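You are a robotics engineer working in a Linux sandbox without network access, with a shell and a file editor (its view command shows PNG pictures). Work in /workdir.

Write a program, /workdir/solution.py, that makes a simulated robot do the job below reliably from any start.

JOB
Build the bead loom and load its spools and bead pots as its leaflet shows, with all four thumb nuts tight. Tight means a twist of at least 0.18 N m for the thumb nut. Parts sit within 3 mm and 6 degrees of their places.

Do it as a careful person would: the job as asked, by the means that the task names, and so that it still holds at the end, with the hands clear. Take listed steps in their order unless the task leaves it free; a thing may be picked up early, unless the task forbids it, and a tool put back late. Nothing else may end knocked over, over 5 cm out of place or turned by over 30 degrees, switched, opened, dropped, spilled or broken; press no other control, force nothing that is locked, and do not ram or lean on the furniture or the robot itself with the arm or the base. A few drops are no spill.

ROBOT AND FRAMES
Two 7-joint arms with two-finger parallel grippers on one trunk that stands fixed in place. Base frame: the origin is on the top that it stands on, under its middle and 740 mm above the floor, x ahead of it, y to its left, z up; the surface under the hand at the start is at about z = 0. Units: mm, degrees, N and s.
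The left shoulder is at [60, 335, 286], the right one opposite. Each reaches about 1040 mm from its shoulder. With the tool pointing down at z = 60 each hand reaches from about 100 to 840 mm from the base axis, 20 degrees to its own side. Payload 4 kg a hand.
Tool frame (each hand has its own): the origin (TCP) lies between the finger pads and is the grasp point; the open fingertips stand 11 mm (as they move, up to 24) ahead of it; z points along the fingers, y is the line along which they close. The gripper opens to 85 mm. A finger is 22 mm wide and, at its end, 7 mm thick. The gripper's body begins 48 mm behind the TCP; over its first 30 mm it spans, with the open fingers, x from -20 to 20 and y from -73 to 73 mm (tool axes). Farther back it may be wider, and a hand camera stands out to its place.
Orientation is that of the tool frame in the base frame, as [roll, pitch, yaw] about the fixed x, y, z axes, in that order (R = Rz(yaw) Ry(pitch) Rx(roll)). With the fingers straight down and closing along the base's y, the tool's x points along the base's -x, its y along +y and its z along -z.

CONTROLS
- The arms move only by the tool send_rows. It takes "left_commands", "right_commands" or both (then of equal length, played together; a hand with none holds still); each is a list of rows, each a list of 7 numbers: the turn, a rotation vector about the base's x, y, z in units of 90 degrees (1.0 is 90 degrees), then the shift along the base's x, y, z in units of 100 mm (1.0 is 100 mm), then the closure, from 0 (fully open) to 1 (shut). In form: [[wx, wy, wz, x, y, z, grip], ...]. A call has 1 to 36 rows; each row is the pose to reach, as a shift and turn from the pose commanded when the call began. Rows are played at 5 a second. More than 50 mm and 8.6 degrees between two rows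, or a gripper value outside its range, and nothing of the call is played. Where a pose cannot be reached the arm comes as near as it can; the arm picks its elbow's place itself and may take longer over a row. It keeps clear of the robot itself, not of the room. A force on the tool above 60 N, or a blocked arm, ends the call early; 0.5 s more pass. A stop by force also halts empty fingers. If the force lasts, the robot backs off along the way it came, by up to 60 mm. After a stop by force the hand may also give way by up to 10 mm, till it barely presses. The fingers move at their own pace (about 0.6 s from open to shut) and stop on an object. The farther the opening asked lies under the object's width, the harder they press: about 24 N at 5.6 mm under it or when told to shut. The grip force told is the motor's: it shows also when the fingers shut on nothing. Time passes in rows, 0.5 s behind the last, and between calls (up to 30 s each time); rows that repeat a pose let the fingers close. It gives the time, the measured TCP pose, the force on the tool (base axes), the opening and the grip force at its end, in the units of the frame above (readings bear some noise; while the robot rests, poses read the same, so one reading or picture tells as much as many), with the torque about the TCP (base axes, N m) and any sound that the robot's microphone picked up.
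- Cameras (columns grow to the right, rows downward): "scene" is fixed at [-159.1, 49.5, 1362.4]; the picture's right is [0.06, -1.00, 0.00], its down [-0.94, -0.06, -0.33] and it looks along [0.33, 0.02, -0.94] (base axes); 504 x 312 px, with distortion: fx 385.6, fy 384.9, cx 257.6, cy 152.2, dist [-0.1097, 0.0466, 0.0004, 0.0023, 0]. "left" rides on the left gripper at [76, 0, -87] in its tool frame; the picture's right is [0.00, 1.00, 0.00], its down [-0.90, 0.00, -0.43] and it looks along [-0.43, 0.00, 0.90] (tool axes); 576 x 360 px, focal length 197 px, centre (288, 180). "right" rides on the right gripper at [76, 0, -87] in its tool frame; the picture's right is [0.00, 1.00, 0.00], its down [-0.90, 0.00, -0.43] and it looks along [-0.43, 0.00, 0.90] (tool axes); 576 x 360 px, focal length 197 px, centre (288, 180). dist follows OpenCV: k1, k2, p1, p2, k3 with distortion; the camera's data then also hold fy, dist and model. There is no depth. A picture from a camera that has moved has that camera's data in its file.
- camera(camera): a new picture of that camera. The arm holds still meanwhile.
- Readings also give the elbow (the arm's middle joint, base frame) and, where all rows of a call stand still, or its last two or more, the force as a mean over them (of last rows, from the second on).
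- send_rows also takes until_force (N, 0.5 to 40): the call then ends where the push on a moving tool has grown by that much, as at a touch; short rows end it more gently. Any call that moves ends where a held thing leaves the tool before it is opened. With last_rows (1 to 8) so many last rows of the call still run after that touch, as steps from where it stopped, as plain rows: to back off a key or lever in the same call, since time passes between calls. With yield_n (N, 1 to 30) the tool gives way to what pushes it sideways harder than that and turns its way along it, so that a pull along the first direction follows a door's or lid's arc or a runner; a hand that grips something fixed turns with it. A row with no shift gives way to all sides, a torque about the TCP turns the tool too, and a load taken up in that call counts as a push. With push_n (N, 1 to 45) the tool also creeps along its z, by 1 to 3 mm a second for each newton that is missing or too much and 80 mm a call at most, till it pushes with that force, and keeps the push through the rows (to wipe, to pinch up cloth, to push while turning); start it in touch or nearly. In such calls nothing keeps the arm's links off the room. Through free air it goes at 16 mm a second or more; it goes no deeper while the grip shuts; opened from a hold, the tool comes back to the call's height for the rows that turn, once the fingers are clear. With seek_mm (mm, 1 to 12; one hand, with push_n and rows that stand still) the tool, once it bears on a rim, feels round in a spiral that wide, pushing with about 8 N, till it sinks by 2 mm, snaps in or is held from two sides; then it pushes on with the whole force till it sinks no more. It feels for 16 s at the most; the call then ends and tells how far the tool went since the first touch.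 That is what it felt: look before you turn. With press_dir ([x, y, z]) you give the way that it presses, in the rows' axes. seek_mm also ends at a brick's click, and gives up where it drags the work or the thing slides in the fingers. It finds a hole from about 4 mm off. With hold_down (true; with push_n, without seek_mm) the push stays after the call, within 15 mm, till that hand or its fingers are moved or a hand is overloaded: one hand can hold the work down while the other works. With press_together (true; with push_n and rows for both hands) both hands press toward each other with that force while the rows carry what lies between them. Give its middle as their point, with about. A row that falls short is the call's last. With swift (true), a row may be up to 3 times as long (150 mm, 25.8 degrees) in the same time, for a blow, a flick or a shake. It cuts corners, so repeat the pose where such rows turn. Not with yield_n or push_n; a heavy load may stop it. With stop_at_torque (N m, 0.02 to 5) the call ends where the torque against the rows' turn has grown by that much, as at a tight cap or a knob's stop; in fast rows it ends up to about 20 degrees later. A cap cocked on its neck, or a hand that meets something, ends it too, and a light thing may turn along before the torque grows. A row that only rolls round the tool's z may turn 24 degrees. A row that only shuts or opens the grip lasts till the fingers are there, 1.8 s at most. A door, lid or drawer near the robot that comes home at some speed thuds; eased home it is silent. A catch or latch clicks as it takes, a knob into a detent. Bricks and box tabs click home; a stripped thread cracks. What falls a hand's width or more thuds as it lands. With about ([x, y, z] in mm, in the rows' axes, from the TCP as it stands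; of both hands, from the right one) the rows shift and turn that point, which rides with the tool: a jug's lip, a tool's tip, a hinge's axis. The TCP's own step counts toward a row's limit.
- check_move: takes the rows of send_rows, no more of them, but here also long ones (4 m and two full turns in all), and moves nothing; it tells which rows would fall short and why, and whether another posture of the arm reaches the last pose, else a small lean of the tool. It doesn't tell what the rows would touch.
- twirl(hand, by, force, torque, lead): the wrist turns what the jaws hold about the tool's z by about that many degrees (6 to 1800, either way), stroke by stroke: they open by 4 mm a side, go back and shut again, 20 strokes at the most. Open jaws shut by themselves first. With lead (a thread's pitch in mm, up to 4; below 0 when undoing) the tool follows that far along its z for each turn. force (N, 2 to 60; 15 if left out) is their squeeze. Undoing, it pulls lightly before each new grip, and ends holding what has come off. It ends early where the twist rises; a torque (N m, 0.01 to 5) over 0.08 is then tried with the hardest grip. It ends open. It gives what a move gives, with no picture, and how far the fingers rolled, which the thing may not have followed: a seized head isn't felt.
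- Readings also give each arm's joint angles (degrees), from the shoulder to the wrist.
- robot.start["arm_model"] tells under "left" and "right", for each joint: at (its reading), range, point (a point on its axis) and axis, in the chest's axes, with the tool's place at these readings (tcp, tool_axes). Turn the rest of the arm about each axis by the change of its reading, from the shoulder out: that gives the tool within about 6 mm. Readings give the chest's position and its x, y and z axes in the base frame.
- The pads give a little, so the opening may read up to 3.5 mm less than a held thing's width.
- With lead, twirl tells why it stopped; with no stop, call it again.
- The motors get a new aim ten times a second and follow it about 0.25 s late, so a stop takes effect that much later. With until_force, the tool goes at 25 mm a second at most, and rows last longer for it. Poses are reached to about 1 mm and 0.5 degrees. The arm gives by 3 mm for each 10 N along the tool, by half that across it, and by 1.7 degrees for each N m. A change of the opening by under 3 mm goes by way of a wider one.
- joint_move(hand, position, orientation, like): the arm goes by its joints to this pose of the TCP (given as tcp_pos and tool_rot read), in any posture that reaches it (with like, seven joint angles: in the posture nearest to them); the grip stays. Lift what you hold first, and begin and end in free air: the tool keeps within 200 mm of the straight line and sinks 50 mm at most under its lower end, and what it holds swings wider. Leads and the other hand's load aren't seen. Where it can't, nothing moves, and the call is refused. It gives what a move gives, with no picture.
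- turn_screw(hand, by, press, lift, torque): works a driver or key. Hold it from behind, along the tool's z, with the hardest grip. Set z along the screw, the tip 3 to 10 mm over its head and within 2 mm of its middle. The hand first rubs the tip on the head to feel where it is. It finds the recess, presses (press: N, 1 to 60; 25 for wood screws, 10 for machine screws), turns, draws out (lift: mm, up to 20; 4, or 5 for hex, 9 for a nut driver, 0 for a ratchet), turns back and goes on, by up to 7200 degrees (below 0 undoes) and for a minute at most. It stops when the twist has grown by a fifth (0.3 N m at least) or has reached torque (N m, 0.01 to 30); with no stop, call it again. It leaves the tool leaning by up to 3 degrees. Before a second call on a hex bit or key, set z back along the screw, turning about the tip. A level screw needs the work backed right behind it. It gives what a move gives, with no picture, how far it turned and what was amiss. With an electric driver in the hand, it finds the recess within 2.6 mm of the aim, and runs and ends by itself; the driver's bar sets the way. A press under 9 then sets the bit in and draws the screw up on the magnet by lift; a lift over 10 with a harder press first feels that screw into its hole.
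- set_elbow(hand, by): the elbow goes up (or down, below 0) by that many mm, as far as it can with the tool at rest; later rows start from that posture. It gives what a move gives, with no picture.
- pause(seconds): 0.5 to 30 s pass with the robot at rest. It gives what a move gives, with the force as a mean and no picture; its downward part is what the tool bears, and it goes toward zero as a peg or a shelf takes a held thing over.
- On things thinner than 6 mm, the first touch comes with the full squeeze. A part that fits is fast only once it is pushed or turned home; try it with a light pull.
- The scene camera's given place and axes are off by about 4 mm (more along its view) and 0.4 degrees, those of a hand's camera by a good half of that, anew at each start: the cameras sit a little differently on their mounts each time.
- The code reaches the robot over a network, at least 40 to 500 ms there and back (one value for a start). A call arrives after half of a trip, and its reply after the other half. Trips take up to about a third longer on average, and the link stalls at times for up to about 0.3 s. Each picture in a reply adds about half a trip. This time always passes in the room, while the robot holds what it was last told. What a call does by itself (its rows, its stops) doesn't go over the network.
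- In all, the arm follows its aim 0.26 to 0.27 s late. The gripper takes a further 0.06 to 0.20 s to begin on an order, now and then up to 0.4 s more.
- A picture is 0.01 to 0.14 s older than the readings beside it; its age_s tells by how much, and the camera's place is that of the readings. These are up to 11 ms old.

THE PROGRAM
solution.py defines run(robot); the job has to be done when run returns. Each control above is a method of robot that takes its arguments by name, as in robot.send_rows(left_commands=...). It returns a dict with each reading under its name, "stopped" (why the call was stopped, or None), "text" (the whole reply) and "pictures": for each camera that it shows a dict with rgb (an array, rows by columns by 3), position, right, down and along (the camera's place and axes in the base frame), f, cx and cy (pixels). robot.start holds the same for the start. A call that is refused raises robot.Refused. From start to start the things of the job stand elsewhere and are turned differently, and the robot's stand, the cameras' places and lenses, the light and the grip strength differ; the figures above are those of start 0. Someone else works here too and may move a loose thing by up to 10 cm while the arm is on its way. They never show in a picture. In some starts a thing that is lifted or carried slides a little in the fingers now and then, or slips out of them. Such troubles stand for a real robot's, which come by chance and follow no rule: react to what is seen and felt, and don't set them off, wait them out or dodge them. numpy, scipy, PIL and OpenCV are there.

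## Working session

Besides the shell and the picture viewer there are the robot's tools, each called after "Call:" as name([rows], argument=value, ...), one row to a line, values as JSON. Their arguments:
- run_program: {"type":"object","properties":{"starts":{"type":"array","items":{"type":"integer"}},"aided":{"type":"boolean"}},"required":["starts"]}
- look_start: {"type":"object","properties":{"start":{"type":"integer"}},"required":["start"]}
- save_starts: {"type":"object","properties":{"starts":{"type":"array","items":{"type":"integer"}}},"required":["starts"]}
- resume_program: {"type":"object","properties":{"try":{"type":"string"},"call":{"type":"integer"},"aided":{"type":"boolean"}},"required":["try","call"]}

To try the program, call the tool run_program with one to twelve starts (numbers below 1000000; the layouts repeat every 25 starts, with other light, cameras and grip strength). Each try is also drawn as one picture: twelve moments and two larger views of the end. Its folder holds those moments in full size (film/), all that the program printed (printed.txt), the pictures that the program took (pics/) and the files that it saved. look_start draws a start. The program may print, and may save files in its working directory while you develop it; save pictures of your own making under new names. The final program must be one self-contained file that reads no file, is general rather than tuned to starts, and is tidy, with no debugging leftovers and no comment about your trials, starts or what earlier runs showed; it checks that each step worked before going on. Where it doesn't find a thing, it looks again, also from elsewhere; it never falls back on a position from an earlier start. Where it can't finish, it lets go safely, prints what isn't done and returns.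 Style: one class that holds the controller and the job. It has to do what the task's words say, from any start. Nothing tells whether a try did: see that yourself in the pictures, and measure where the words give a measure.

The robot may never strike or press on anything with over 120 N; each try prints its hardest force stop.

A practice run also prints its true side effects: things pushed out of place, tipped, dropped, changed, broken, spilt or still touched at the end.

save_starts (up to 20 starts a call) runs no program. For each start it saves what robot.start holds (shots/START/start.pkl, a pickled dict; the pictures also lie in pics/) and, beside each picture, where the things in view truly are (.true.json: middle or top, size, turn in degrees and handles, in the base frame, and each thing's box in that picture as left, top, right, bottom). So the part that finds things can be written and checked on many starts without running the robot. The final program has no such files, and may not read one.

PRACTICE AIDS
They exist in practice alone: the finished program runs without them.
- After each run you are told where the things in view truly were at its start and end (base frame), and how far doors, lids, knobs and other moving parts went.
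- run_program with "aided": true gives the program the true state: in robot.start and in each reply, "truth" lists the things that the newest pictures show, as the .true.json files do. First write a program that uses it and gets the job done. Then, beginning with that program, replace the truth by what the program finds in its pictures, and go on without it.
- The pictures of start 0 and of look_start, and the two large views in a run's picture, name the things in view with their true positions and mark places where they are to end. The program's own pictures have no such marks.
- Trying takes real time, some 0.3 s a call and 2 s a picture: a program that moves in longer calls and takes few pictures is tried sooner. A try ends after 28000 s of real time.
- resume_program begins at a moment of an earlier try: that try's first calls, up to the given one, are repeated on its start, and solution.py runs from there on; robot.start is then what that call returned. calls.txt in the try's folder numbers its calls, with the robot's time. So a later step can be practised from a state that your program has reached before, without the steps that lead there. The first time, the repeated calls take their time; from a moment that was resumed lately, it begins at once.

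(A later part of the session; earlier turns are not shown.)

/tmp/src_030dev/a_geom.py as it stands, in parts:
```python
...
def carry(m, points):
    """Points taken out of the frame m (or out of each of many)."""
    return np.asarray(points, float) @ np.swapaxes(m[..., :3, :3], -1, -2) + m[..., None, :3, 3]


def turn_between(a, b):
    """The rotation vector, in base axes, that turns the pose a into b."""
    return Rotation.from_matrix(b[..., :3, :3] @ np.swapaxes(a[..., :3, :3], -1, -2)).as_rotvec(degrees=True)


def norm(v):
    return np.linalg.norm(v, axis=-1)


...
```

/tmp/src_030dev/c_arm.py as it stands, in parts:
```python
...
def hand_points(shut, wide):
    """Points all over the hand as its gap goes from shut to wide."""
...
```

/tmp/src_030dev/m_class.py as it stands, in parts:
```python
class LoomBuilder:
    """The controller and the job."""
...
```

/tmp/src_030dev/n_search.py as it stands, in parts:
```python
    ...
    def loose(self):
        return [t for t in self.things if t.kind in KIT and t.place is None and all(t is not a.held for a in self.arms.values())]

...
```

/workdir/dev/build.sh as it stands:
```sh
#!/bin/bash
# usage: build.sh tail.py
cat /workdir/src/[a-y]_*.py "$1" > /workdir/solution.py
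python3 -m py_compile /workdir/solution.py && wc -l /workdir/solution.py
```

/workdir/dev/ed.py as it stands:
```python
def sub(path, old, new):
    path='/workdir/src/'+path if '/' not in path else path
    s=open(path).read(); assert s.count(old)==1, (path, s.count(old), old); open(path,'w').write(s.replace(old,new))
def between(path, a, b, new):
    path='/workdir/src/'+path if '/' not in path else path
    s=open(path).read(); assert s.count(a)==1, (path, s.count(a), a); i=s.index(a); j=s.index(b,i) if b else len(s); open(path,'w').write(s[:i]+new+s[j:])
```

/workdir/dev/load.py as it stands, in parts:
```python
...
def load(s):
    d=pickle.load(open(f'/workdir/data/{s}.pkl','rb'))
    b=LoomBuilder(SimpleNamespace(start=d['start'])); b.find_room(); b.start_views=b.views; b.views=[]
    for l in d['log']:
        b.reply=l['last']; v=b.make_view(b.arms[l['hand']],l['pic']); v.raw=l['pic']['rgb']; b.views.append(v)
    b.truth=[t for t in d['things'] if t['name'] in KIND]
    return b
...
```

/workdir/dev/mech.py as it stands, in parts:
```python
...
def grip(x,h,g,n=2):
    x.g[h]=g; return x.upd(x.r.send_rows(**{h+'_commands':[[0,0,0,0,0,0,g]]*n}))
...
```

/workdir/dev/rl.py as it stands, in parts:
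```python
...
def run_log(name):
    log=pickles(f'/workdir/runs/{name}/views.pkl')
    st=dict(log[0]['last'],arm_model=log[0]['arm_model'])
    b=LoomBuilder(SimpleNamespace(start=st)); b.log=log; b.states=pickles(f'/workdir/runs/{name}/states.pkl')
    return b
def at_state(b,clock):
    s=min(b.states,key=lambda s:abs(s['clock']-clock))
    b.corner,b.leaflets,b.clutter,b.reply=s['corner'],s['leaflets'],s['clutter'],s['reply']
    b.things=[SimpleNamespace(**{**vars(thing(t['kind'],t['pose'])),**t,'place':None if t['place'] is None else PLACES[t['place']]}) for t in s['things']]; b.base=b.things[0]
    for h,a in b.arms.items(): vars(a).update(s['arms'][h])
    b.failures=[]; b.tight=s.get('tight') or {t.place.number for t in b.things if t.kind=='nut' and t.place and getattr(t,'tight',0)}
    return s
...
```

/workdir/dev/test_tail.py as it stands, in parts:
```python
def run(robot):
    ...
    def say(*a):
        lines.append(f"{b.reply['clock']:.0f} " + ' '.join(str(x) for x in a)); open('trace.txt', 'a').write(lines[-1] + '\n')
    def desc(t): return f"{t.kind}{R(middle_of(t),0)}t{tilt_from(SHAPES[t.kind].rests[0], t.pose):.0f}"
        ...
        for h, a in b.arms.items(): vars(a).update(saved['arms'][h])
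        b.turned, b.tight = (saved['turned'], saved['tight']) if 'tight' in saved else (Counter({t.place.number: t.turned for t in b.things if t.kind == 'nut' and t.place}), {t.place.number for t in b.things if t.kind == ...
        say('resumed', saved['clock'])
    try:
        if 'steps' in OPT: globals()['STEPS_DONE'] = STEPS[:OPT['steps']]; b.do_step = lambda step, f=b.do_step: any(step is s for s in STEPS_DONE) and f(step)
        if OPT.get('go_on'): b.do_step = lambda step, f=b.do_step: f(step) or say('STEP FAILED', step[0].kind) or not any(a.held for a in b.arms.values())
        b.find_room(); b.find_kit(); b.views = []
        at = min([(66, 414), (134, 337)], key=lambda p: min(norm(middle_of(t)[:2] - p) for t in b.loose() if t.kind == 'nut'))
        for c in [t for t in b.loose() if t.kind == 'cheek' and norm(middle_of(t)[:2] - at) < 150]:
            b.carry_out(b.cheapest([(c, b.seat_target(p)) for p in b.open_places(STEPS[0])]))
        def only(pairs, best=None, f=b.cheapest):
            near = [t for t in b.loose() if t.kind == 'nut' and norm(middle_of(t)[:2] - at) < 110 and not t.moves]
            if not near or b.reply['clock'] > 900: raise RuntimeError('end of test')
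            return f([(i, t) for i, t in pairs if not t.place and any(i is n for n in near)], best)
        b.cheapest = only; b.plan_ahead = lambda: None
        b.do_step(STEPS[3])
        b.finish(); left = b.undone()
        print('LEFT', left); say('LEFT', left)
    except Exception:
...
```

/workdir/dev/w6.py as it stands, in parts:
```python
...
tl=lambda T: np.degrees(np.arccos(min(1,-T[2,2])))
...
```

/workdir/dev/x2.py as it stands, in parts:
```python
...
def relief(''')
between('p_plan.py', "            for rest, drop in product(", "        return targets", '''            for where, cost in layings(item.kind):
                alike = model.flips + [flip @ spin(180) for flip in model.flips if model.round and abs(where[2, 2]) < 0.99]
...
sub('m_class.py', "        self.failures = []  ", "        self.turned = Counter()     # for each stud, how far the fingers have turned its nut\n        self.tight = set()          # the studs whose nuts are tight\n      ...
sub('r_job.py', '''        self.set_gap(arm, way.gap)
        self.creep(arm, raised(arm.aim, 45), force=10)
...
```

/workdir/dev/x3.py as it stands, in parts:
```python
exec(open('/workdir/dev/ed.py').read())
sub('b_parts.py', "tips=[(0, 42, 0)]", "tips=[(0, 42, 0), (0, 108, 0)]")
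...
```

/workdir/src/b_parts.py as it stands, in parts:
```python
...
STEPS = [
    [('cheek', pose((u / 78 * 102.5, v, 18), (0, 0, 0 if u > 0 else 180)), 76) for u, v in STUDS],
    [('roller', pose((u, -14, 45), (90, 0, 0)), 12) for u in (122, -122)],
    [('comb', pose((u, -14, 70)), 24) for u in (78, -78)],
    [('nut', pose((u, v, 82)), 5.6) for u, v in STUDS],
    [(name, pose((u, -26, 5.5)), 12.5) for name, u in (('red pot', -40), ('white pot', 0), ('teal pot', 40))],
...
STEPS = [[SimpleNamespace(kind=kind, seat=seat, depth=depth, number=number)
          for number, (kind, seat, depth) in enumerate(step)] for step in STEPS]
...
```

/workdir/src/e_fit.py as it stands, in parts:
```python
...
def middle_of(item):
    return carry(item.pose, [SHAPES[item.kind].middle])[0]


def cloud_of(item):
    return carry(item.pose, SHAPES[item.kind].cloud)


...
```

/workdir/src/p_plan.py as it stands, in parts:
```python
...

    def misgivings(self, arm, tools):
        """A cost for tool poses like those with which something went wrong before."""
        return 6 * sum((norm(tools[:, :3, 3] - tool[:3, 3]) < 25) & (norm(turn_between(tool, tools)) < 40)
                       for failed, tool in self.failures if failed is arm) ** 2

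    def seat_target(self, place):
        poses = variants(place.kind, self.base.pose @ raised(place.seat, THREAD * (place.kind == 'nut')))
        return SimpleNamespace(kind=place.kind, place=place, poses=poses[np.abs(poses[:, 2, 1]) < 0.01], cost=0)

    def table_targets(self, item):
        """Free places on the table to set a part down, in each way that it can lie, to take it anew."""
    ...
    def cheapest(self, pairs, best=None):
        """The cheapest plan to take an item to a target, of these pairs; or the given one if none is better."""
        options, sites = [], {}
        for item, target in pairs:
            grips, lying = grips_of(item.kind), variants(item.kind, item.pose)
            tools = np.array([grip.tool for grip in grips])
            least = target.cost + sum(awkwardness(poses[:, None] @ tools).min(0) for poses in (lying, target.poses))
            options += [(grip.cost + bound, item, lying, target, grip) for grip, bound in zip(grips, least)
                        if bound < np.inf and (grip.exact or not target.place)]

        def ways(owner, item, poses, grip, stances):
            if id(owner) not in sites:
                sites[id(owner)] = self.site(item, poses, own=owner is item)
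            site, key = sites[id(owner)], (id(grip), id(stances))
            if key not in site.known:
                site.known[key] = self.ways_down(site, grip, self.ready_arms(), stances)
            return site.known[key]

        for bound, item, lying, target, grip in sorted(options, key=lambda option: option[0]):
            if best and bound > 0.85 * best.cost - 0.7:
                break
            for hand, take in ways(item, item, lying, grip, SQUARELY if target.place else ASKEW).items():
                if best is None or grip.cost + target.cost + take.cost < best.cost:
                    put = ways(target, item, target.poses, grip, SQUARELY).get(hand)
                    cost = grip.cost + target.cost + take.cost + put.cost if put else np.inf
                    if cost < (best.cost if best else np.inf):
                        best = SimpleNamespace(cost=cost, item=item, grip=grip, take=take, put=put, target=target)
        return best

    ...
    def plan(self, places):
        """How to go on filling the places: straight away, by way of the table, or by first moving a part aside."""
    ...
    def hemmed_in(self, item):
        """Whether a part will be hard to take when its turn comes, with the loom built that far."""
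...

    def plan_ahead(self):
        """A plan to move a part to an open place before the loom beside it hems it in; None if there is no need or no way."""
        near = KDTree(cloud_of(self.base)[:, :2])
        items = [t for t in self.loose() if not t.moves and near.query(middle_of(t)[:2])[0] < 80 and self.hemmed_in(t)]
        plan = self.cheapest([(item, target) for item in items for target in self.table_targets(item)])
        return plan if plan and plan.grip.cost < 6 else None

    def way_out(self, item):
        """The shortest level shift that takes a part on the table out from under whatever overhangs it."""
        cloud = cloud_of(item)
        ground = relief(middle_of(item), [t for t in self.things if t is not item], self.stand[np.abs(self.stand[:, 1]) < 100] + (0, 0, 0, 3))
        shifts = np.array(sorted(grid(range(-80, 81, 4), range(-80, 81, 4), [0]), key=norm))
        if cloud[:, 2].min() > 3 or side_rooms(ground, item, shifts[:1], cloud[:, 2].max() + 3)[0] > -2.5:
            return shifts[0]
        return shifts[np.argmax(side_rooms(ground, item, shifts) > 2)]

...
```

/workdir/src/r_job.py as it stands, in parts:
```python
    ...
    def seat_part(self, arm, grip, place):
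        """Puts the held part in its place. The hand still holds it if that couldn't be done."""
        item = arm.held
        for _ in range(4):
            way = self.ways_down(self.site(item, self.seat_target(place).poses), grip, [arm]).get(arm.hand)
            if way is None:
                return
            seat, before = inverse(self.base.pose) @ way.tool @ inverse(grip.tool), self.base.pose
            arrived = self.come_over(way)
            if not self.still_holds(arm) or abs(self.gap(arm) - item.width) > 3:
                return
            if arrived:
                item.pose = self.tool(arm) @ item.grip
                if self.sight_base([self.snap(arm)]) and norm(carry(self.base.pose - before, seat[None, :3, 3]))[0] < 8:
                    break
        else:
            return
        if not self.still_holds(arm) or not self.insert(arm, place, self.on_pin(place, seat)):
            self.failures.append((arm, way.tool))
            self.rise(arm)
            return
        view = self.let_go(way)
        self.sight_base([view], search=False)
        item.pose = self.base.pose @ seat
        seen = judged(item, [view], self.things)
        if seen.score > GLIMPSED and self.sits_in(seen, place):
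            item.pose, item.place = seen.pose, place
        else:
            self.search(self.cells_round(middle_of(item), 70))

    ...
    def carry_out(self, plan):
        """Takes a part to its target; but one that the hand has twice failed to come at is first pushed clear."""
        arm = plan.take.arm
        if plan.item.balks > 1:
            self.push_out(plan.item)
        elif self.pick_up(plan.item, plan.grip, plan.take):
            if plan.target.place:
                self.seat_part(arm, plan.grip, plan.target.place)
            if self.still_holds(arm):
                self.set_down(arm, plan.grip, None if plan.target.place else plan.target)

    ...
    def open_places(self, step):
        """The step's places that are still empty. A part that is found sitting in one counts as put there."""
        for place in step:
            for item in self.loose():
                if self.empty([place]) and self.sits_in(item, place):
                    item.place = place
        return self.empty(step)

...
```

Call:
run_program(starts=[315,317])

```text
start 315: the program ran to its end; ended at 122 s after 53 calls; force stops 0; side effects: none; picture: runs/031_start315/film.png
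truly, at the start (base frame, mm): loom base middle [312.0, 251.0, 47.0], turned -90.0 degrees; loom cheek middle [73.0, 498.0, 26.0], turned 85.0 degrees; loom cheek middle [388.0, 462.0, 26.0], turned 21.0 degrees; loom cheek middle [138.0, -20.0, 26.0], turned -64.0 degrees; loom cheek middle [20.0, 156.0, 26.0], turned -116.0 degrees; warp roller middle [271.0, 457.0, 12.0], turned -99.0 degrees; comb bar middle [307.0, 523.0, 10.0], turned -86.0 degrees; spool pin middle [61.0, 255.0, 31.0], turned -50.0 degrees; warp roller middle [321.0, -7.0, 12.0], turned 163.0 degrees; comb bar middle [207.0, -5.0, 10.0], turned -12.0 degrees; spool pin middle [175.0, 432.0, 31.0], turned -58.0 degrees; blue thread spool middle [423.0, 160.0, 18.0], turned -5.0 degrees; yellow thread spool middle [423.0, 289.0, 18.0], turned 115.0 degrees; red bead pot middle [437.0, -13.0, 16.0], turned 145.0 degrees; white bead pot middle [223.0, 576.0, 16.0], turned -147.0 degrees; teal bead pot middle [420.0, 220.0, 16.0], turned -105.0 degrees
truly, at the end (base frame, mm): loom base middle [312.0, 251.0, 47.0], turned -90.0 degrees; loom cheek middle [73.0, 498.0, 26.0], turned 85.0 degrees; loom cheek middle [388.0, 462.0, 26.0], turned 21.0 degrees; loom cheek middle [138.0, -20.0, 26.0], turned -64.0 degrees; loom cheek middle [20.0, 156.0, 26.0], turned -116.0 degrees; warp roller middle [271.0, 457.0, 12.0], turned -99.0 degrees; comb bar middle [307.0, 523.0, 10.0], turned -86.0 degrees; spool pin middle [61.0, 255.0, 31.0], turned -50.0 degrees; warp roller middle [321.0, -7.0, 12.0], turned 163.0 degrees; comb bar middle [207.0, -5.0, 10.0], turned -12.0 degrees; spool pin middle [175.0, 432.0, 31.0], turned -58.0 degrees; blue thread spool middle [423.0, 160.0, 18.0], turned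 -5.0 degrees; yellow thread spool middle [423.0, 289.0, 18.0], turned 115.0 degrees; red bead pot middle [437.0, -13.0, 16.0], turned 145.0 degrees; white bead pot middle [223.0, 576.0, 16.0], turned -147.0 degrees; teal bead pot middle [420.0, 220.0, 16.0], turned -105.0 degrees
Traceback (most recent call last):
  File "solution.py", line 2315, in run
    b.carry_out(b.cheapest([(c, b.seat_target(p)) for p in b.open_places(STEPS[0])]))
    ~~~~~~~~~~~^^^^^^^^^^^^^^^^^^^^^^^^^^^^^^^^^^^^^^^^^^^^^^^^^^^^^^^^^^^^^^^^^^^^^^
  File "solution.py", line 1995, in carry_out
    arm = plan.take.arm
          ^^^^^^^^^
AttributeError: 'NoneType' object has no attribute 'take'

cpu 33 wall 116 rss 413 {}

start 317: the program ran to its end; ended at 157 s after 57 calls; force stops 0; side effects: none; picture: runs/031_start317/film.png
truly, at the start (base frame, mm): loom base middle [316.0, 223.0, 47.0], turned -89.0 degrees; loom cheek middle [192.0, 455.0, 26.0], turned -131.0 degrees; loom cheek middle [422.0, -65.0, 26.0], turned 45.0 degrees; loom cheek middle [107.0, -52.0, 26.0], turned -93.0 degrees; warp roller middle [355.0, 415.0, 12.0], turned -88.0 degrees; comb bar middle [316.0, 458.0, 10.0], turned -91.0 degrees; spool pin middle [207.0, 167.0, 31.0], turned 80.0 degrees; warp roller middle [377.0, 13.0, 12.0], turned -91.0 degrees; comb bar middle [305.0, -80.0, 10.0], turned -171.0 degrees; spool pin middle [32.0, 124.0, 31.0], turned 119.0 degrees; blue thread spool middle [217.0, -11.0, 18.0], turned -48.0 degrees; yellow thread spool middle [257.0, 501.0, 18.0], turned -171.0 degrees; red bead pot middle [426.0, 194.0, 16.0], turned -39.0 degrees; white bead pot middle [433.0, 273.0, 16.0], turned -90.0 degrees; teal bead pot middle [429.0, 327.0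, 16.0], turned -154.0 degrees; thumb nut middle [404.0, 488.0, 8.0], turned -27.0 degrees
truly, at the end (base frame, mm): loom base middle [316.0, 223.0, 47.0], turned -89.0 degrees; loom cheek middle [112.0, 455.0, 26.0], turned 5.0 degrees; loom cheek middle [192.0, 455.0, 26.0], turned -131.0 degrees; loom cheek middle [422.0, -65.0, 26.0], turned 45.0 degrees; loom cheek middle [107.0, -52.0, 26.0], turned -93.0 degrees; warp roller middle [355.0, 415.0, 12.0], turned -88.0 degrees; comb bar middle [316.0, 458.0, 10.0], turned -91.0 degrees; spool pin middle [207.0, 167.0, 31.0], turned 80.0 degrees; warp roller middle [377.0, 13.0, 12.0], turned -91.0 degrees; comb bar middle [305.0, -80.0, 10.0], turned -171.0 degrees; spool pin middle [32.0, 124.0, 31.0], turned 119.0 degrees; blue thread spool middle [217.0, -11.0, 18.0], turned -48.0 degrees; yellow thread spool middle [257.0, 501.0, 18.0], turned -171.0 degrees; red bead pot middle [426.0, 194.0, 16.0], turned -39.0 degrees; white bead pot middle [433.0, 273.0, 16.0], turned -90.0 degrees; teal bead pot middle [429.0, 327.0, 16.0], turned -154.0 degrees
Traceback (most recent call last):
  File "solution.py", line 2315, in run
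    b.carry_out(b.cheapest([(c, b.seat_target(p)) for p in b.open_places(STEPS[0])]))
    ~~~~~~~~~~~^^^^^^^^^^^^^^^^^^^^^^^^^^^^^^^^^^^^^^^^^^^^^^^^^^^^^^^^^^^^^^^^^^^^^^
  File "solution.py", line 1995, in carry_out
    arm = plan.take.arm
          ^^^^^^^^^
AttributeError: 'NoneType' object has no attribute 'take'

cpu 47 wall 154 rss 444 {}
```

```bash
cd /workdir; python3 - <<'E'
exec(open('/workdir/dev/ed.py').read())
sub('/workdir/dev/test_tail.py',"""        for c in [t for t in b.loose() if t.kind == 'cheek' and norm(middle_of(t)[:2] - at) < 150]:
            b.carry_out(b.cheapest([(c, b.seat_target(p)) for p in b.open_places(STEPS[0])]))
""","""        for _ in range(4):
            cs = [t for t in b.loose() if t.kind == 'cheek' and norm(middle_of(t)[:2] - at) < 140 and not t.moves]
            p = cs and (b.cheapest([(c, b.seat_target(p)) for c in cs for p in b.open_places(STEPS[0])]) or b.cheapest([(c, t) for c in cs for t in b.table_targets(c)]))
            if p: say('clearing', desc(p.item)); b.carry_out(p)
""")
E
bash dev/build.sh dev/test_tail.py
```

```text
2329 /workdir/solution.py
```

Call:
run_program(starts=[315,317], aided=true)

```text
start 315: the program ran to its end; ended at 360 s after 141 calls; force stops 0; side effects: none; picture: runs/032_start315/film.png
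truly, at the start (base frame, mm): loom base middle [312.0, 251.0, 47.0], turned -90.0 degrees; loom cheek middle [73.0, 498.0, 26.0], turned 85.0 degrees; loom cheek middle [388.0, 462.0, 26.0], turned 21.0 degrees; loom cheek middle [138.0, -20.0, 26.0], turned -64.0 degrees; loom cheek middle [20.0, 156.0, 26.0], turned -116.0 degrees; warp roller middle [271.0, 457.0, 12.0], turned -99.0 degrees; comb bar middle [307.0, 523.0, 10.0], turned -86.0 degrees; spool pin middle [61.0, 255.0, 31.0], turned -50.0 degrees; warp roller middle [321.0, -7.0, 12.0], turned 163.0 degrees; comb bar middle [207.0, -5.0, 10.0], turned -12.0 degrees; spool pin middle [175.0, 432.0, 31.0], turned -58.0 degrees; blue thread spool middle [423.0, 160.0, 18.0], turned -5.0 degrees; yellow thread spool middle [423.0, 289.0, 18.0], turned 115.0 degrees; red bead pot middle [437.0, -13.0, 16.0], turned 145.0 degrees; white bead pot middle [223.0, 576.0, 16.0], turned -147.0 degrees; teal bead pot middle [420.0, 220.0, 16.0], turned -105.0 degrees
truly, at the end (base frame, mm): loom base middle [312.0, 251.0, 47.0], turned -90.0 degrees; loom cheek middle [410.0, 57.0, 26.0], turned 165.0 degrees; loom cheek middle [388.0, 462.0, 26.0], turned 21.0 degrees; loom cheek middle [138.0, -20.0, 26.0], turned -64.0 degrees; loom cheek middle [20.0, 156.0, 26.0], turned -116.0 degrees; warp roller middle [271.0, 457.0, 12.0], turned -99.0 degrees; comb bar middle [307.0, 523.0, 10.0], turned -86.0 degrees; spool pin middle [61.0, 255.0, 31.0], turned -50.0 degrees; warp roller middle [321.0, -7.0, 12.0], turned 163.0 degrees; comb bar middle [207.0, -5.0, 10.0], turned -12.0 degrees; spool pin middle [175.0, 432.0, 31.0], turned -58.0 degrees; blue thread spool middle [423.0, 160.0, 18.0], turned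 -5.0 degrees; yellow thread spool middle [423.0, 289.0, 18.0], turned 115.0 degrees; red bead pot middle [437.0, -13.0, 16.0], turned 145.0 degrees; teal bead pot middle [420.0, 220.0, 16.0], turned -105.0 degrees; thumb nut middle [416.0, 540.0, 8.0], turned -32.0 degrees
~~~~^^^^^^^^^^
  File "solution.py", line 2151, in do_step
    elif plan := (len(places) == len(step) and self.plan_ahead()) or self.plan(places):
                                                                     ~~~~~~~~~^^^^^^^^
  File "solution.py", line 2214, in plan
    t = time.process_time(); p = super().plan(places); tl = lambda T: np.degrees(np.arccos(min(1, -T[2, 2])))
                                 ~~~~~~~~~~~~^^^^^^^^
  File "solution.py", line 1726, in plan
    best = self.cheapest([(item, target) for item in items for target, parts in zip(targets, blockers)
                          if item.kind == target.kind and all(part is item for part in parts)])
  File "solution.py", line 2320, in only
    if not near or b.reply['clock'] > 900: raise RuntimeError('end of test')
                                           ^^^^^^^^^^^^^^^^^^^^^^^^^^^^^^^^^
RuntimeError: end of test

cpu 109 wall 350 rss 417 {'DROPPED': 1, 'SEARCH': 3, 'PICK FAILED': 1, 'STAGE': 1}

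start 317: the program ran to its end; ended at 433 s after 168 calls; force stops 0; side effects: none; picture: runs/032_start317/film.png
truly, at the start (base frame, mm): loom base middle [316.0, 223.0, 47.0], turned -89.0 degrees; loom cheek middle [192.0, 455.0, 26.0], turned -131.0 degrees; loom cheek middle [422.0, -65.0, 26.0], turned 45.0 degrees; loom cheek middle [107.0, -52.0, 26.0], turned -93.0 degrees; warp roller middle [355.0, 415.0, 12.0], turned -88.0 degrees; comb bar middle [316.0, 458.0, 10.0], turned -91.0 degrees; spool pin middle [207.0, 167.0, 31.0], turned 80.0 degrees; warp roller middle [377.0, 13.0, 12.0], turned -91.0 degrees; comb bar middle [305.0, -80.0, 10.0], turned -171.0 degrees; spool pin middle [32.0, 124.0, 31.0], turned 119.0 degrees; blue thread spool middle [217.0, -11.0, 18.0], turned -48.0 degrees; yellow thread spool middle [257.0, 501.0, 18.0], turned -171.0 degrees; red bead pot middle [426.0, 194.0, 16.0], turned -39.0 degrees; white bead pot middle [433.0, 273.0, 16.0], turned -90.0 degrees; teal bead pot middle [429.0, 327.0, 16.0], turned -154.0 degrees; thumb nut middle [404.0, 488.0, 8.0], turned -27.0 degrees
truly, at the end (base frame, mm): loom base middle [316.0, 223.0, 47.0], turned -89.0 degrees; loom cheek middle [344.0, 121.0, 44.0], turned -89.0 degrees; loom cheek middle [350.0, -50.0, 26.0], turned -120.0 degrees; loom cheek middle [422.0, -65.0, 26.0], turned 45.0 degrees; loom cheek middle [107.0, -52.0, 26.0], turned -93.0 degrees; warp roller middle [355.0, 415.0, 12.0], turned -88.0 degrees; comb bar middle [316.0, 458.0, 10.0], turned -91.0 degrees; spool pin middle [207.0, 167.0, 31.0], turned 80.0 degrees; warp roller middle [377.0, 13.0, 12.0], turned -91.0 degrees; comb bar middle [305.0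, -80.0, 10.0], turned -171.0 degrees; spool pin middle [32.0, 124.0, 31.0], turned 119.0 degrees; blue thread spool middle [217.0, -11.0, 18.0], turned -48.0 degrees; yellow thread spool middle [257.0, 501.0, 18.0], turned -171.0 degrees; red bead pot middle [426.0, 194.0, 16.0], turned -39.0 degrees; teal bead pot middle [429.0, 327.0, 16.0], turned -154.0 degrees; thumb nut middle [404.0, 488.0, 8.0], turned -27.0 degrees
~~~~^^^^^^^^^^
  File "solution.py", line 2151, in do_step
    elif plan := (len(places) == len(step) and self.plan_ahead()) or self.plan(places):
                                                                     ~~~~~~~~~^^^^^^^^
  File "solution.py", line 2214, in plan
    t = time.process_time(); p = super().plan(places); tl = lambda T: np.degrees(np.arccos(min(1, -T[2, 2])))
                                 ~~~~~~~~~~~~^^^^^^^^
  File "solution.py", line 1726, in plan
    best = self.cheapest([(item, target) for item in items for target, parts in zip(targets, blockers)
                          if item.kind == target.kind and all(part is item for part in parts)])
  File "solution.py", line 2320, in only
    if not near or b.reply['clock'] > 900: raise RuntimeError('end of test')
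                                           ^^^^^^^^^^^^^^^^^^^^^^^^^^^^^^^^^
RuntimeError: end of test

cpu 75 wall 390 rss 444 {'SEARCH': 3, 'STAGE': 2}
```

```bash
cd /workdir; for s in 315 317; do echo == $s; cut -c1-520 runs/032_start$s/trace.txt | grep -v '^  File\|^    '; done
```

```text
== 315
128 kit True [460. 560.] 25 {} ['left', 'right'] cpu 33 wall 128
128 clearing cheek[73.0, 498.0, 26.0]t0
187   slide rise the held thing left the tool;  miss [-0.5, -0.1, -88.1] F [-0.1, -0.1, 0.0] gap 0.1
188   DROPPED cheek at [75.0, 475.0, 211.0] had gap 22.7 in pick_up
221   SEARCH [75.0, 474.0] 56 views 24-28 gone [] new ['cheek[69.0, 492.0, 26.0]t0 0.71'] moved []
221   PICK FAILED (22.7, None, [-0.1, -0.3, 2.3])
221 clearing cheek[69.0, 492.0, 26.0]t0
271   REFUSED it found no way there; nothing moved [436.0, 61.0, 192.0] [16.0, 27.0, 0.0, 103.0, -37.0, 56.0, -68.0]
286   slide set_down the force on the tool changed  miss [0.7, 0.5, 4.9] F [-1.2, 0.6, 0.9] gap 22.1
300   SEARCH [410.0, 59.0] 28 views 31-34 gone [] new [] moved ['cheek[411.0, 59.0, 30.0]t0>cheek[410.0, 57.0, 26.0]t0']
300 PLAN nut[66.0, 414.0, 8.0]t0 left c29=g1+15+5 t45/45 gap52 STAGE 12s w314
347   slide set_down the force on the tool changed  miss [0.6, -0.7, 0.9] F [-0.3, -0.4, 1.0] gap 26.0
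360   SEARCH [271.0, 58.0] 29 views 37-39 gone [] new [] moved []
360 Traceback (most recent call last):
RuntimeError: end of test

== 317
155 kit True [460. 510.] 26 {} ['left', 'right'] cpu 44 wall 154
155 clearing cheek[111.0, 455.0, 26.0]t0
239   seen seat_part 27 0.73=0.80x0.83 n117 [0.2, -0.1] -0.2
239 clearing cheek[192.0, 455.0, 26.0]t0
307   SEARCH [351.0, -53.0] 30 views 30-33 gone [] new [] moved []
307 PLAN nut[127.0, 280.0, 8.0]t0 right c15=g1+5+1 t18/15 gap54 STAGE 4s w301
353   slide set_down the force on the tool changed  miss [0.0, -0.1, 2.6] F [0.3, -0.4, -0.1] gap 24.3
368   SEARCH [271.0, 27.0] 29 views 36-38 gone [] new [] moved ['nut[270.0, 28.0, 9.0]t0>nut[270.0, 26.0, 8.0]t0']
368 PLAN nut[134.0, 337.0, 12.0]t57 left c32=g1+7+3 t33/33 gap43 STAGE 3s w344
392   seen pick_up 39 0.51=0.55x0.86 n78 [1.3, -0.4] 1.7
416   slide set_down the force on the tool changed  miss [0.7, -0.1, 1.2] F [0.7, 0.3, 0.8] gap 24.2
432   SEARCH [254.0, -73.0] 28 views 41-43 gone [] new [] moved []
432 Traceback (most recent call last):
RuntimeError: end of test
```

```bash
cd /workdir; python3 - <<'E'
exec(open('/workdir/dev/ed.py').read())
between('p_plan.py',"    def misgivings(self, arm, tools):","    def seat_target(",'''    def misgivings(self, arm, tools):
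        """A cost for tool poses like those with which something went wrong before, and more for those very poses."""
        def count(near, like):
            return sum((norm(tools[:, :3, 3] - tool[:3, 3]) < near) & (norm(turn_between(tool, tools)) < like)
                       for failed, tool in self.failures if failed is arm)

        return 6 * count(25, 40) ** 2 + 15 * count(6, 6)

''')
sub('r_job.py',"plan.item.balks > 1:","plan.item.balks > 3:")
sub('r_job.py',"has twice failed to come at","has often failed to come at")
E
cat > /tmp/q4.py <<'E'
exec(open('/workdir/dev/w6.py').read())
names={int(n.split('start')[1])%25:n for n in sorted(x.split('/')[-1] for x in glob.glob('/workdir/runs/02[247]_start*'))}
for s in map(int,sys.argv[1:]):
    b=run_log(names[s]); at_state(b,0); t0=time.process_time()
    near=KDTree(cloud_of(b.base)[:,:2]); c=[t for t in b.loose() if 80<=near.query(middle_of(t)[:2])[0]<125]
    print(s,len(c),[(t.kind,middle_of(t)[:2].round(0).tolist()) for t in c if b.hemmed_in(t)],f'{time.process_time()-t0:.0f}s',flush=True)
E
python3 /tmp/q4.py $(seq 0 2 24) > /tmp/a0.txt 2>&1 & python3 /tmp/q4.py $(seq 1 2 24) > /tmp/a1.txt 2>&1; wait; cat /tmp/a0.txt /tmp/a1.txt
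```

```text
0 6 [] 2s
2 4 [] 1s
4 2 [] 1s
6 2 [] 0s
8 2 [] 0s
10 3 [] 0s
12 4 [] 1s
14 6 [] 1s
16 3 [] 0s
18 4 [] 1s
20 3 [] 0s
22 4 [] 0s
24 1 [] 0s
1 5 [] 1s
3 4 [] 1s
Traceback (most recent call last):
  File "/tmp/q4.py", line 4, in <module>
    b=run_log(names[s]); at_state(b,0); t0=time.process_time()
              ~~~~~^^^
KeyError: 5
```

```bash
cd /workdir; sed -i 's#02\[247\]_start\*#0[12]*_start*/states.pkl#; s#x.split(./.)\[-1\] for x#x.split("/")[-2] for x#' /tmp/q4.py; python3 /tmp/q4.py $(seq 5 2 24) 2>&1 | tail -12; sed 's/for s in map(int,sys.argv\[1:\]):/exec(open("\/tmp\/pa.py").read())\nfor s in map(int,sys.argv[1:]):/' dev/t18.py > /tmp/t18x.py; cat > /tmp/pa.py <<'E'
import inspect
src=open('/workdir/src/p_plan.py').read(); i=src.index('    def plan_ahead'); j=src.index('    def way_out')
import textwrap; exec(textwrap.dedent(src[i:j]).replace('< 80','< 125')); LoomBuilder.plan_ahead=plan_ahead
E
timeout 100 python3 /tmp/t18x.py 17
```

```text
5 4 [] 3s
7 6 [] 1s
9 4 [] 1s
11 2 [] 1s
13 3 [] 1s
15 3 [] 0s
17 6 [('nut', [134.0, 337.0])] 4s
19 3 [] 0s
21 4 [] 1s
23 4 [] 2s
17 60s AHEADNone 6s | cheek 0>0 l c13=g1+3+1 t18/15 10s | nut 57>57 r c41=g1+18+1 t18/18 6s
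```

```bash
cd /workdir; tail -c 300 solution.py; diff -r /tmp/src_030dev src | grep '^[<>]' | cut -c1-170
```

```text
('states.pkl', 'ab'))
    print(f'cpu {time.process_time():.0f} wall {time.time()-t0:.0f} rss {resource.getrusage(0).ru_maxrss//1024}', dict(Counter(w for l in lines for w in ('TRAVEL FAILED', 'PICK FAILED', 'INSERT FAILED', 'SEARCH', 'STAGE', 'SEEK', 'TRUE SLIDE', 'DROPPED', 'CANNOT') if w in l)))
<     return SimpleNamespace(solids=solids, holes=holes, grips=grips, lifts=lifts, edge_points=points, edge_along=along,
>     return SimpleNamespace(solids=solids, grips=grips, lifts=lifts, edge_points=points, edge_along=along,
<     return SimpleNamespace(kind=kind, pose=where, place=None, moves=0, misses=0)
>     return SimpleNamespace(kind=kind, pose=where, place=None, moves=0, misses=0, balks=0)
> def reaches_round(grip, aside):
>     """Whether a finger that meets the part this far off the hand's middle is already past it, and so won't squeeze it away."""
>     return fingertip(grip.width + 2 * abs(aside)) > grip.held[2] + 1
> 
> 
>         stances = [stance for stance in stances if not stance[1] or reaches_round(grip, stance[1])]
<         """A cost for tool poses like those with which something went wrong before."""
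<         return 6 * sum((norm(tools[:, :3, 3] - tool[:3, 3]) < 25) & (norm(turn_between(tool, tools)) < 40)
<                        for failed, tool in self.failures if failed is arm) ** 2
>         """A cost for tool poses like those with which something went wrong before, and more for those very poses."""
>         def count(near, like):
>             return sum((norm(tools[:, :3, 3] - tool[:3, 3]) < near) & (norm(turn_between(tool, tools)) < like)
>                        for failed, tool in self.failures if failed is arm)
> 
>         return 6 * count(25, 40) ** 2 + 15 * count(6, 6)
>             gains *= frame[0, 3] + lengths * ahead[0] > min(frame[0, 3], 20) - 1
>             item.balks += 1
>         """Takes a part to its target; but one that the hand has often failed to come at is first pushed clear."""
<         if self.pick_up(plan.item, plan.grip, plan.take):
>         if plan.item.balks > 3:
>             self.push_out(plan.item)
>         elif self.pick_up(plan.item, plan.grip, plan.take):
<         way = self.plan_push(item)
<         if way and self.come_over(way):
>         item.balks, way = 0, None
>         for _ in range(4):
>             way = self.plan_push(item)
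>             if way is None or self.come_over(way):
>                 break
>             way = None
>         if way:
```

```bash
cd /workdir; cat > /tmp/q5.py <<'E'
exec(open('/workdir/dev/w6.py').read())
def show(p): 
    if not p: return None
    x=p.take; d=norm(carry(x.tool,hand_points(p.grip.width,x.gap))[:,:2]-(60,330)).min()
    return f"{x.arm.hand} c{p.cost:.0f}=g{p.grip.cost}+{x.cost:.0f} t{tl(x.tool):.0f} gap{x.gap:.0f} d{d:.1f} {'seat' if p.target.place else 'stage'}"
if sys.argv[1]=='a':
    b=run_log('029_start217')
    for clock in (0,330,480,640):
        s=at_state(b,clock); nut=min([t for t in b.loose() if t.kind=='nut'],key=lambda t:norm(middle_of(t)[:2]-(134,337)))
        print(round(s['clock']),sum(bool(t.place) for t in b.things),show(b.cheapest([(nut,t) for t in b.table_targets(nut)])),flush=True)
else:
    for name,clock in (('027_start65',1974),('029_start217',1916)):
        b=run_log(name); at_state(b,clock)
        for i in range(4):
            p=b.plan(b.open_places(STEPS[3])); print(name,i,show(p),flush=True)
            if not p: break
            b.failures.append((p.take.arm,p.take.tool))
E
timeout 110 python3 /tmp/q5.py a > /tmp/a0.txt 2>&1 & timeout 110 python3 /tmp/q5.py b > /tmp/a1.txt 2>&1; wait; cat /tmp/a0.txt /tmp/a1.txt
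```

```text
158 0 left c31=g0+7 t33 gap43 d61.0 stage
302 2 left c30=g0+7 t33 gap43 d61.0 stage
512 4 right c41=g2+17 t19 gap52 d52.9 stage
631 6 right c42=g2+17 t19 gap52 d52.9 stage
027_start65 0 left c31=g1+24 t45 gap43 d54.8 seat
027_start65 1 left c31=g1+24 t45 gap43 d54.8 seat
027_start65 2 left c36=g1+30 t45 gap37 d54.0 seat
027_start65 3 left c38=g1+30 t45 gap37 d54.0 seat
029_start217 0 right c42=g2+17 t19 gap52 d52.9 stage
029_start217 1 left c49=g1+24 t41 gap52 d57.9 stage
029_start217 2 left c54=g2+26 t52 gap52 d56.6 stage
029_start217 3 left c61=g2+32 t50 gap52 d56.6 stage
```

```bash
cd /workdir; python3 - <<'E'
exec(open('/workdir/dev/ed.py').read())
sub('p_plan.py',"take=take, put=put, target=target)","take=take, target=target)")
sub('p_plan.py',"[0] < 80 and self.hemmed_in","[0] < 125 and self.hemmed_in")
sub('p_plan.py',"if item.kind == target.kind and all(part","if item.kind == target.kind and item.balks < 2 and all(part")
sub('r_job.py',"""            item.balks += 1
            return False
""","""            item.balks += 1
            return False
        item.balks = 0
""")
sub('r_job.py',"item.balks, way = 0, None","item.balks = 0")
E
bash dev/build.sh dev/final_tail.py; cp solution.py /tmp/solution_033.py; grep -c "pickle\|truth\|open(" solution.py; tail -12 solution.py; timeout 25 python3 - <<'E'
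exec(open('/workdir/dev/w6.py').read())
b=run_log('029_start200'); at_state(b,0)
print(b.plan_ahead() is None, b.plan(STEPS[0]).item.kind)
E
```

```text
2196 /workdir/solution.py
0
                self.park(arm)


def run(robot):
    builder = LoomBuilder(robot)
    for stage in (builder.build, builder.finish):
        try:
            stage()
        except Exception as error:
            print(f'The work was broken off: {error!r}')
    left = builder.undone()
    print('Not done: ' + '; '.join(left) + '.' if left else 'The loom is built and loaded, with its four thumb nuts tight.')
True cheek
```

Call:
run_program(starts=[340,342,307,311,303])

```text
start 340: the program ran to its end; ended at 3036 s after 972 calls; force stops 0; side effects: none; picture: runs/033_start340/film.png
truly, at the start (base frame, mm): loom base middle [312.0, 251.0, 47.0], turned -90.0 degrees; loom cheek middle [73.0, 498.0, 26.0], turned 84.0 degrees; loom cheek middle [388.0, 462.0, 26.0], turned 21.0 degrees; loom cheek middle [138.0, -20.0, 26.0], turned -64.0 degrees; loom cheek middle [20.0, 156.0, 26.0], turned -116.0 degrees; warp roller middle [272.0, 457.0, 12.0], turned -99.0 degrees; comb bar middle [307.0, 523.0, 10.0], turned -86.0 degrees; warp roller middle [321.0, -7.0, 12.0], turned 163.0 degrees; comb bar middle [207.0, -5.0, 10.0], turned -12.0 degrees; spool pin middle [175.0, 432.0, 31.0], turned -58.0 degrees; blue thread spool middle [423.0, 160.0, 18.0], turned -5.0 degrees; yellow thread spool middle [423.0, 289.0, 18.0], turned 115.0 degrees; red bead pot middle [437.0, -13.0, 16.0], turned 145.0 degrees; white bead pot middle [224.0, 575.0, 16.0], turned -147.0 degrees; teal bead pot middle [421.0, 220.0, 16.0], turned -105.0 degrees; thumb nut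 middle [416.0, 540.0, 8.0], turned -32.0 degrees
truly, at the end (base frame, mm): loom base middle [310.0, 251.0, 47.0], turned -91.0 degrees; loom cheek middle [258.0, 355.0, 44.0], turned 89.0 degrees; loom cheek middle [335.0, 149.0, 44.0], turned -91.0 degrees; loom cheek middle [338.0, 353.0, 44.0], turned 88.0 degrees; loom cheek middle [255.0, 150.0, 44.0], turned -91.0 degrees; warp roller middle [300.0, 373.0, 44.0], turned -91.0 degrees; comb bar middle [297.0, 330.0, 79.0], turned -91.0 degrees; spool pin middle [361.0, 278.0, 36.0], turned -52.0 degrees; warp roller middle [296.0, 129.0, 44.0], turned 89.0 degrees; comb bar middle [295.0, 174.0, 79.0], turned 89.0 degrees; spool pin middle [360.0, 223.0, 36.0], turned -29.0 degrees; blue thread spool middle [360.0, 278.0, 46.0], turned 29.0 degrees; yellow thread spool middle [360.0, 222.0, 46.0], turned 99.0 degrees; red bead pot middle [285.0, 291.0, 21.0], turned -101.0 degrees; white bead pot middle [285.0, 252.0, 21.0], turned 176.0 degrees; teal bead pot middle [284.0, 212.0, 21.0], turned 149.0 degrees
The loom is built and loaded, with its four thumb nuts tight.

start 342: the program ran to its end; ended at 2534 s after 856 calls; force stops 0; side effects: none; picture: runs/033_start342/film.png
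truly, at the start (base frame, mm): loom base middle [316.0, 223.0, 47.0], turned -89.0 degrees; loom cheek middle [112.0, 455.0, 26.0], turned 5.0 degrees; loom cheek middle [192.0, 455.0, 26.0], turned -131.0 degrees; loom cheek middle [422.0, -65.0, 26.0], turned 45.0 degrees; loom cheek middle [107.0, -52.0, 26.0], turned -93.0 degrees; warp roller middle [355.0, 415.0, 12.0], turned -88.0 degrees; comb bar middle [316.0, 458.0, 10.0], turned -91.0 degrees; spool pin middle [207.0, 167.0, 31.0], turned 80.0 degrees; warp roller middle [377.0, 13.0, 12.0], turned -91.0 degrees; comb bar middle [305.0, -80.0, 10.0], turned -171.0 degrees; blue thread spool middle [217.0, -11.0, 18.0], turned -48.0 degrees; yellow thread spool middle [257.0, 501.0, 18.0], turned -171.0 degrees; red bead pot middle [426.0, 194.0, 16.0], turned -39.0 degrees; white bead pot middle [433.0, 273.0, 16.0], turned -90.0 degrees; teal bead pot middle [429.0, 327.0, 16.0], turned -154.0 degrees; thumb nut middle [404.0, 488.0, 8.0], turned -27.0 degrees
truly, at the end (base frame, mm): loom base middle [313.0, 221.0, 47.0], turned -89.0 degrees; loom cheek middle [338.0, 323.0, 44.0], turned 90.0 degrees; loom cheek middle [258.0, 322.0, 44.0], turned 91.0 degrees; loom cheek middle [341.0, 119.0, 44.0], turned -89.0 degrees; loom cheek middle [261.0, 117.0, 44.0], turned -89.0 degrees; warp roller middle [299.0, 342.0, 44.0], turned -89.0 degrees; comb bar middle [299.0, 298.0, 79.0], turned -90.0 degrees; warp roller middle [303.0, 99.0, 44.0], turned -89.0 degrees; comb bar middle [301.0, 142.0, 79.0], turned -89.0 degrees; blue thread spool middle [363.0, 250.0, 46.0], turned -106.0 degrees; yellow thread spool middle [364.0, 193.0, 46.0], turned 145.0 degrees; red bead pot middle [286.0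, 261.0, 21.0], turned -158.0 degrees; white bead pot middle [287.0, 221.0, 21.0], turned -119.0 degrees; teal bead pot middle [288.0, 180.0, 21.0], turned -108.0 degrees; thumb nut middle [340.0, 143.0, 90.0], turned -154.0 degrees; thumb nut middle [260.0, 142.0, 90.0], turned 116.0 degrees
The loom is built and loaded, with its four thumb nuts tight.

start 307: the program ran to its end; ended at 2514 s after 841 calls; force stops 0; side effects: none; picture: runs/033_start307/film.png
truly, at the start (base frame, mm): loom base middle [311.0, 360.0, 47.0], turned -90.0 degrees; loom cheek middle [-13.0, 573.0, 26.0], turned 96.0 degrees; loom cheek middle [208.0, 592.0, 26.0], turned -108.0 degrees; loom cheek middle [145.0, 566.0, 26.0], turned -80.0 degrees; loom cheek middle [141.0, 50.0, 26.0], turned 148.0 degrees; warp roller middle [380.0, 550.0, 12.0], turned -81.0 degrees; comb bar middle [273.0, 610.0, 10.0], turned -3.0 degrees; warp roller middle [65.0, 169.0, 12.0], turned -109.0 degrees; comb bar middle [423.0, 153.0, 10.0], turned 14.0 degrees; spool pin middle [214.0, 223.0, 13.0], turned 97.0 degrees; blue thread spool middle [344.0, 85.0, 18.0], turned 17.0 degrees; yellow thread spool middle [419.0, 480.0, 18.0], turned -157.0 degrees; red bead pot middle [387.0, 25.0, 16.0], turned 109.0 degrees; white bead pot middle [168.0, 163.0, 16.0], turned 84.0 degrees; teal bead pot middle [433.0, 415.0, 16.0], turned -100.0 degrees; thumb nut middle [120.0, 237.0, 8.0], turned 144.0 degrees
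truly, at the end (base frame, mm): loom base middle [309.0, 361.0, 47.0], turned -89.0 degrees; loom cheek middle [336.0, 259.0, 44.0], turned -89.0 degrees; loom cheek middle [254.0, 463.0, 44.0], turned 91.0 degrees; loom cheek middle [334.0, 463.0, 44.0], turned 90.0 degrees; loom cheek middle [257.0, 258.0, 44.0], turned -90.0 degrees; warp roller middle [297.0, 240.0, 44.0], turned -90.0 degrees; comb bar middle [295.0, 439.0, 79.0], turned 91.0 degrees; spool pin middle [359.0, 390.0, 36.0], turned 71.0 degrees; warp roller middle [295.0, 482.0, 44.0], turned -90.0 degrees; comb bar middle [297.0, 283.0, 79.0], turned 90.0 degrees; spool pin middle [360.0, 333.0, 36.0], turned -160.0 degrees; blue thread spool middle [359.0, 390.0, 46.0], turned 92.0 degrees; yellow thread spool middle [360.0, 333.0, 46.0], turned -157.0 degrees; red bead pot middle [283.0, 401.0, 21.0], turned -86.0 degrees; white bead pot middle [284.0, 361.0, 21.0], turned 129.0 degrees; teal bead pot middle [283.0, 320.0, 21.0], turned 125.0 degrees
The loom is built and loaded, with its four thumb nuts tight.

start 311: the program ran to its end; ended at 2521 s after 837 calls; force stops 0; side effects: none; picture: runs/033_start311/film.png
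truly, at the start (base frame, mm): loom base middle [350.0, 308.0, 47.0], turned -96.0 degrees; loom cheek middle [138.0, 406.0, 26.0], turned 132.0 degrees; loom cheek middle [167.0, 543.0, 26.0], turned 102.0 degrees; loom cheek middle [121.0, 18.0, 26.0], turned 70.0 degrees; loom cheek middle [193.0, 84.0, 26.0], turned -93.0 degrees; warp roller middle [354.0, 504.0, 12.0], turned -102.0 degrees; comb bar middle [515.0, 546.0, 10.0], turned 97.0 degrees; spool pin middle [211.0, 555.0, 31.0], turned 3.0 degrees; warp roller middle [294.0, 107.0, 12.0], turned -75.0 degrees; comb bar middle [365.0, 50.0, 10.0], turned -90.0 degrees; spool pin middle [501.0, 46.0, 31.0], turned -156.0 degrees; blue thread spool middle [443.0, 113.0, 18.0], turned 154.0 degrees; yellow thread spool middle [483.0, 445.0, 18.0], turned -98.0 degrees; red bead pot middle [322.0, 5.0, 16.0], turned 60.0 degrees; white bead pot middle [282.0, 590.0, 16.0], turned 169.0 degrees; teal bead pot middle [476.0, 346.0, 16.0], turned 17.0 degrees
truly, at the end (base frame, mm): loom base middle [350.0, 307.0, 47.0], turned -96.0 degrees; loom cheek middle [307.0, 415.0, 44.0], turned 84.0 degrees; loom cheek middle [386.0, 407.0, 44.0], turned 84.0 degrees; loom cheek middle [286.0, 211.0, 44.0], turned -96.0 degrees; loom cheek middle [366.0, 203.0, 44.0], turned -96.0 degrees; warp roller middle [349.0, 430.0, 44.0], turned -96.0 degrees; comb bar middle [344.0, 387.0, 79.0], turned 84.0 degrees; warp roller middle [325.0, 188.0, 44.0], turned -96.0 degrees; comb bar middle [328.0, 231.0, 79.0], turned -96.0 degrees; blue thread spool middle [403.0, 329.0, 46.0], turned 163.0 degrees; yellow thread spool middle [397.0, 274.0, 46.0], turned -104.0 degrees; red bead pot middle [328.0, 350.0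, 21.0], turned 60.0 degrees; white bead pot middle [324.0, 310.0, 21.0], turned 51.0 degrees; teal bead pot middle [320.0, 270.0, 21.0], turned -4.0 degrees; thumb nut middle [305.0, 391.0, 90.0], turned -106.0 degrees; thumb nut middle [384.0, 382.0, 90.0], turned -103.0 degrees
The loom is built and loaded, with its four thumb nuts tight.

start 303: the program ran to its end; ended at 2460 s after 872 calls; force stops 0; side effects: none; picture: runs/033_start303/film.png
truly, at the start (base frame, mm): loom base middle [359.0, 155.0, 47.0], turned -90.0 degrees; loom cheek middle [100.0, 162.0, 26.0], turned -92.0 degrees; loom cheek middle [437.0, 444.0, 26.0], turned -157.0 degrees; loom cheek middle [156.0, 91.0, 26.0], turned -134.0 degrees; loom cheek middle [64.0, 75.0, 26.0], turned 177.0 degrees; warp roller middle [358.0, 391.0, 12.0], turned 9.0 degrees; comb bar middle [264.0, 103.0, 10.0], turned -178.0 degrees; spool pin middle [148.0, 340.0, 31.0], turned -136.0 degrees; warp roller middle [224.0, -99.0, 12.0], turned -97.0 degrees; comb bar middle [433.0, -77.0, 10.0], turned -25.0 degrees; spool pin middle [168.0, -29.0, 31.0], turned -74.0 degrees; blue thread spool middle [359.0, -100.0, 18.0], turned -48.0 degrees; yellow thread spool middle [463.0, 290.0, 18.0], turned -102.0 degrees; red bead pot middle [256.0, -36.0, 16.0], turned 117.0 degrees; white bead pot middle [451.0, 389.0, 16.0], turned 177.0 degrees; teal bead pot middle [462.0, 225.0, 16.0], turned -60.0 degrees
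truly, at the end (base frame, mm): loom base middle [358.0, 155.0, 47.0], turned -90.0 degrees; loom cheek middle [384.0, 257.0, 44.0], turned 90.0 degrees; loom cheek middle [305.0, 258.0, 44.0], turned 90.0 degrees; loom cheek middle [303.0, 52.0, 44.0], turned -90.0 degrees; loom cheek middle [383.0, 52.0, 44.0], turned -90.0 degrees; warp roller middle [343.0, 33.0, 44.0], turned -90.0 degrees; comb bar middle [345.0, 233.0, 79.0], turned -90.0 degrees; warp roller middle [345.0, 276.0, 44.0], turned 90.0 degrees; comb bar middle [344.0, 77.0, 79.0], turned -91.0 degrees; blue thread spool middle [408.0, 183.0, 46.0], turned 4.0 degrees; yellow thread spool middle [408.0, 126.0, 46.0], turned -148.0 degrees; red bead pot middle [332.0, 195.0, 21.0], turned -153.0 degrees; white bead pot middle [332.0, 155.0, 21.0], turned 97.0 degrees; teal bead pot middle [332.0, 115.0, 21.0], turned -91.0 degrees; thumb nut middle [384.0, 233.0, 90.0], turned -118.0 degrees; thumb nut middle [383.0, 77.0, 90.0], turned 165.0 degrees
The loom is built and loaded, with its four thumb nuts tight.
```

```bash
cd /workdir; cmp solution.py runs/033_start340/solution.py && echo same; python3 - <<'E'
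import cv2,numpy as np,json,glob
B={'033_start340':(310,251),'033_start342':(313,221),'033_start307':(309,361),'033_start311':(350,307),'033_start303':(358,155),
   '030_start316':(357,369),'030_start318':(350,489),'030_start319':(346,404),'030_start320':(354,406),'030_start321':(358,105),'030_start322':(316,372),'030_start323':(358,106),'030_start324':(358,107)}
ims=[]
for r,(x,y) in B.items():
    fs=sorted((f for f in glob.glob(f'runs/{r}/pics/*.png') if 'scene' not in f),key=lambda f:int(f.split('/')[-1].split('_')[0]))[-7:]
    best=None
    for f in fs:
        j=json.load(open(f[:-4]+'.json')); R=np.array([j['right'],j['down'],j['along']])
        P=np.array([(x+a,y+b,z) for a in (-70,70) for b in (-140,140) for z in (10,98)]); l=(P-j['position'])@R.T
        px=np.c_[288+196.6*l[:,0]/l[:,2],180+196.6*l[:,1]/l[:,2]]
        bad=np.maximum(px[:,1]-215,0).sum()+np.maximum(-px[:,1],0).sum()+np.maximum(np.abs(px[:,0]-288)-288,0).sum()
        if best is None or bad<best[0]: best=(bad,f,px)
    _,f,px=best; c=(px.max(0)+px.min(0))/2; s=min(380/np.ptp(px[:,0]),270/np.ptp(px[:,1]))
    im=cv2.warpAffine(cv2.imread(f),np.array([[s,0,190-s*c[0]],[0,s,135-s*c[1]]]),(380,270),flags=cv2.INTER_CUBIC)
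    cv2.putText(im,r[-3:],(4,16),0,0.55,(0,255,255),2); ims.append(im)
ims+=[np.zeros_like(ims[0])]*3
cv2.imwrite('v/a.png',np.vstack([np.hstack(ims[i:i+4]) for i in range(0,16,4)]))
E
```

```text
same
```

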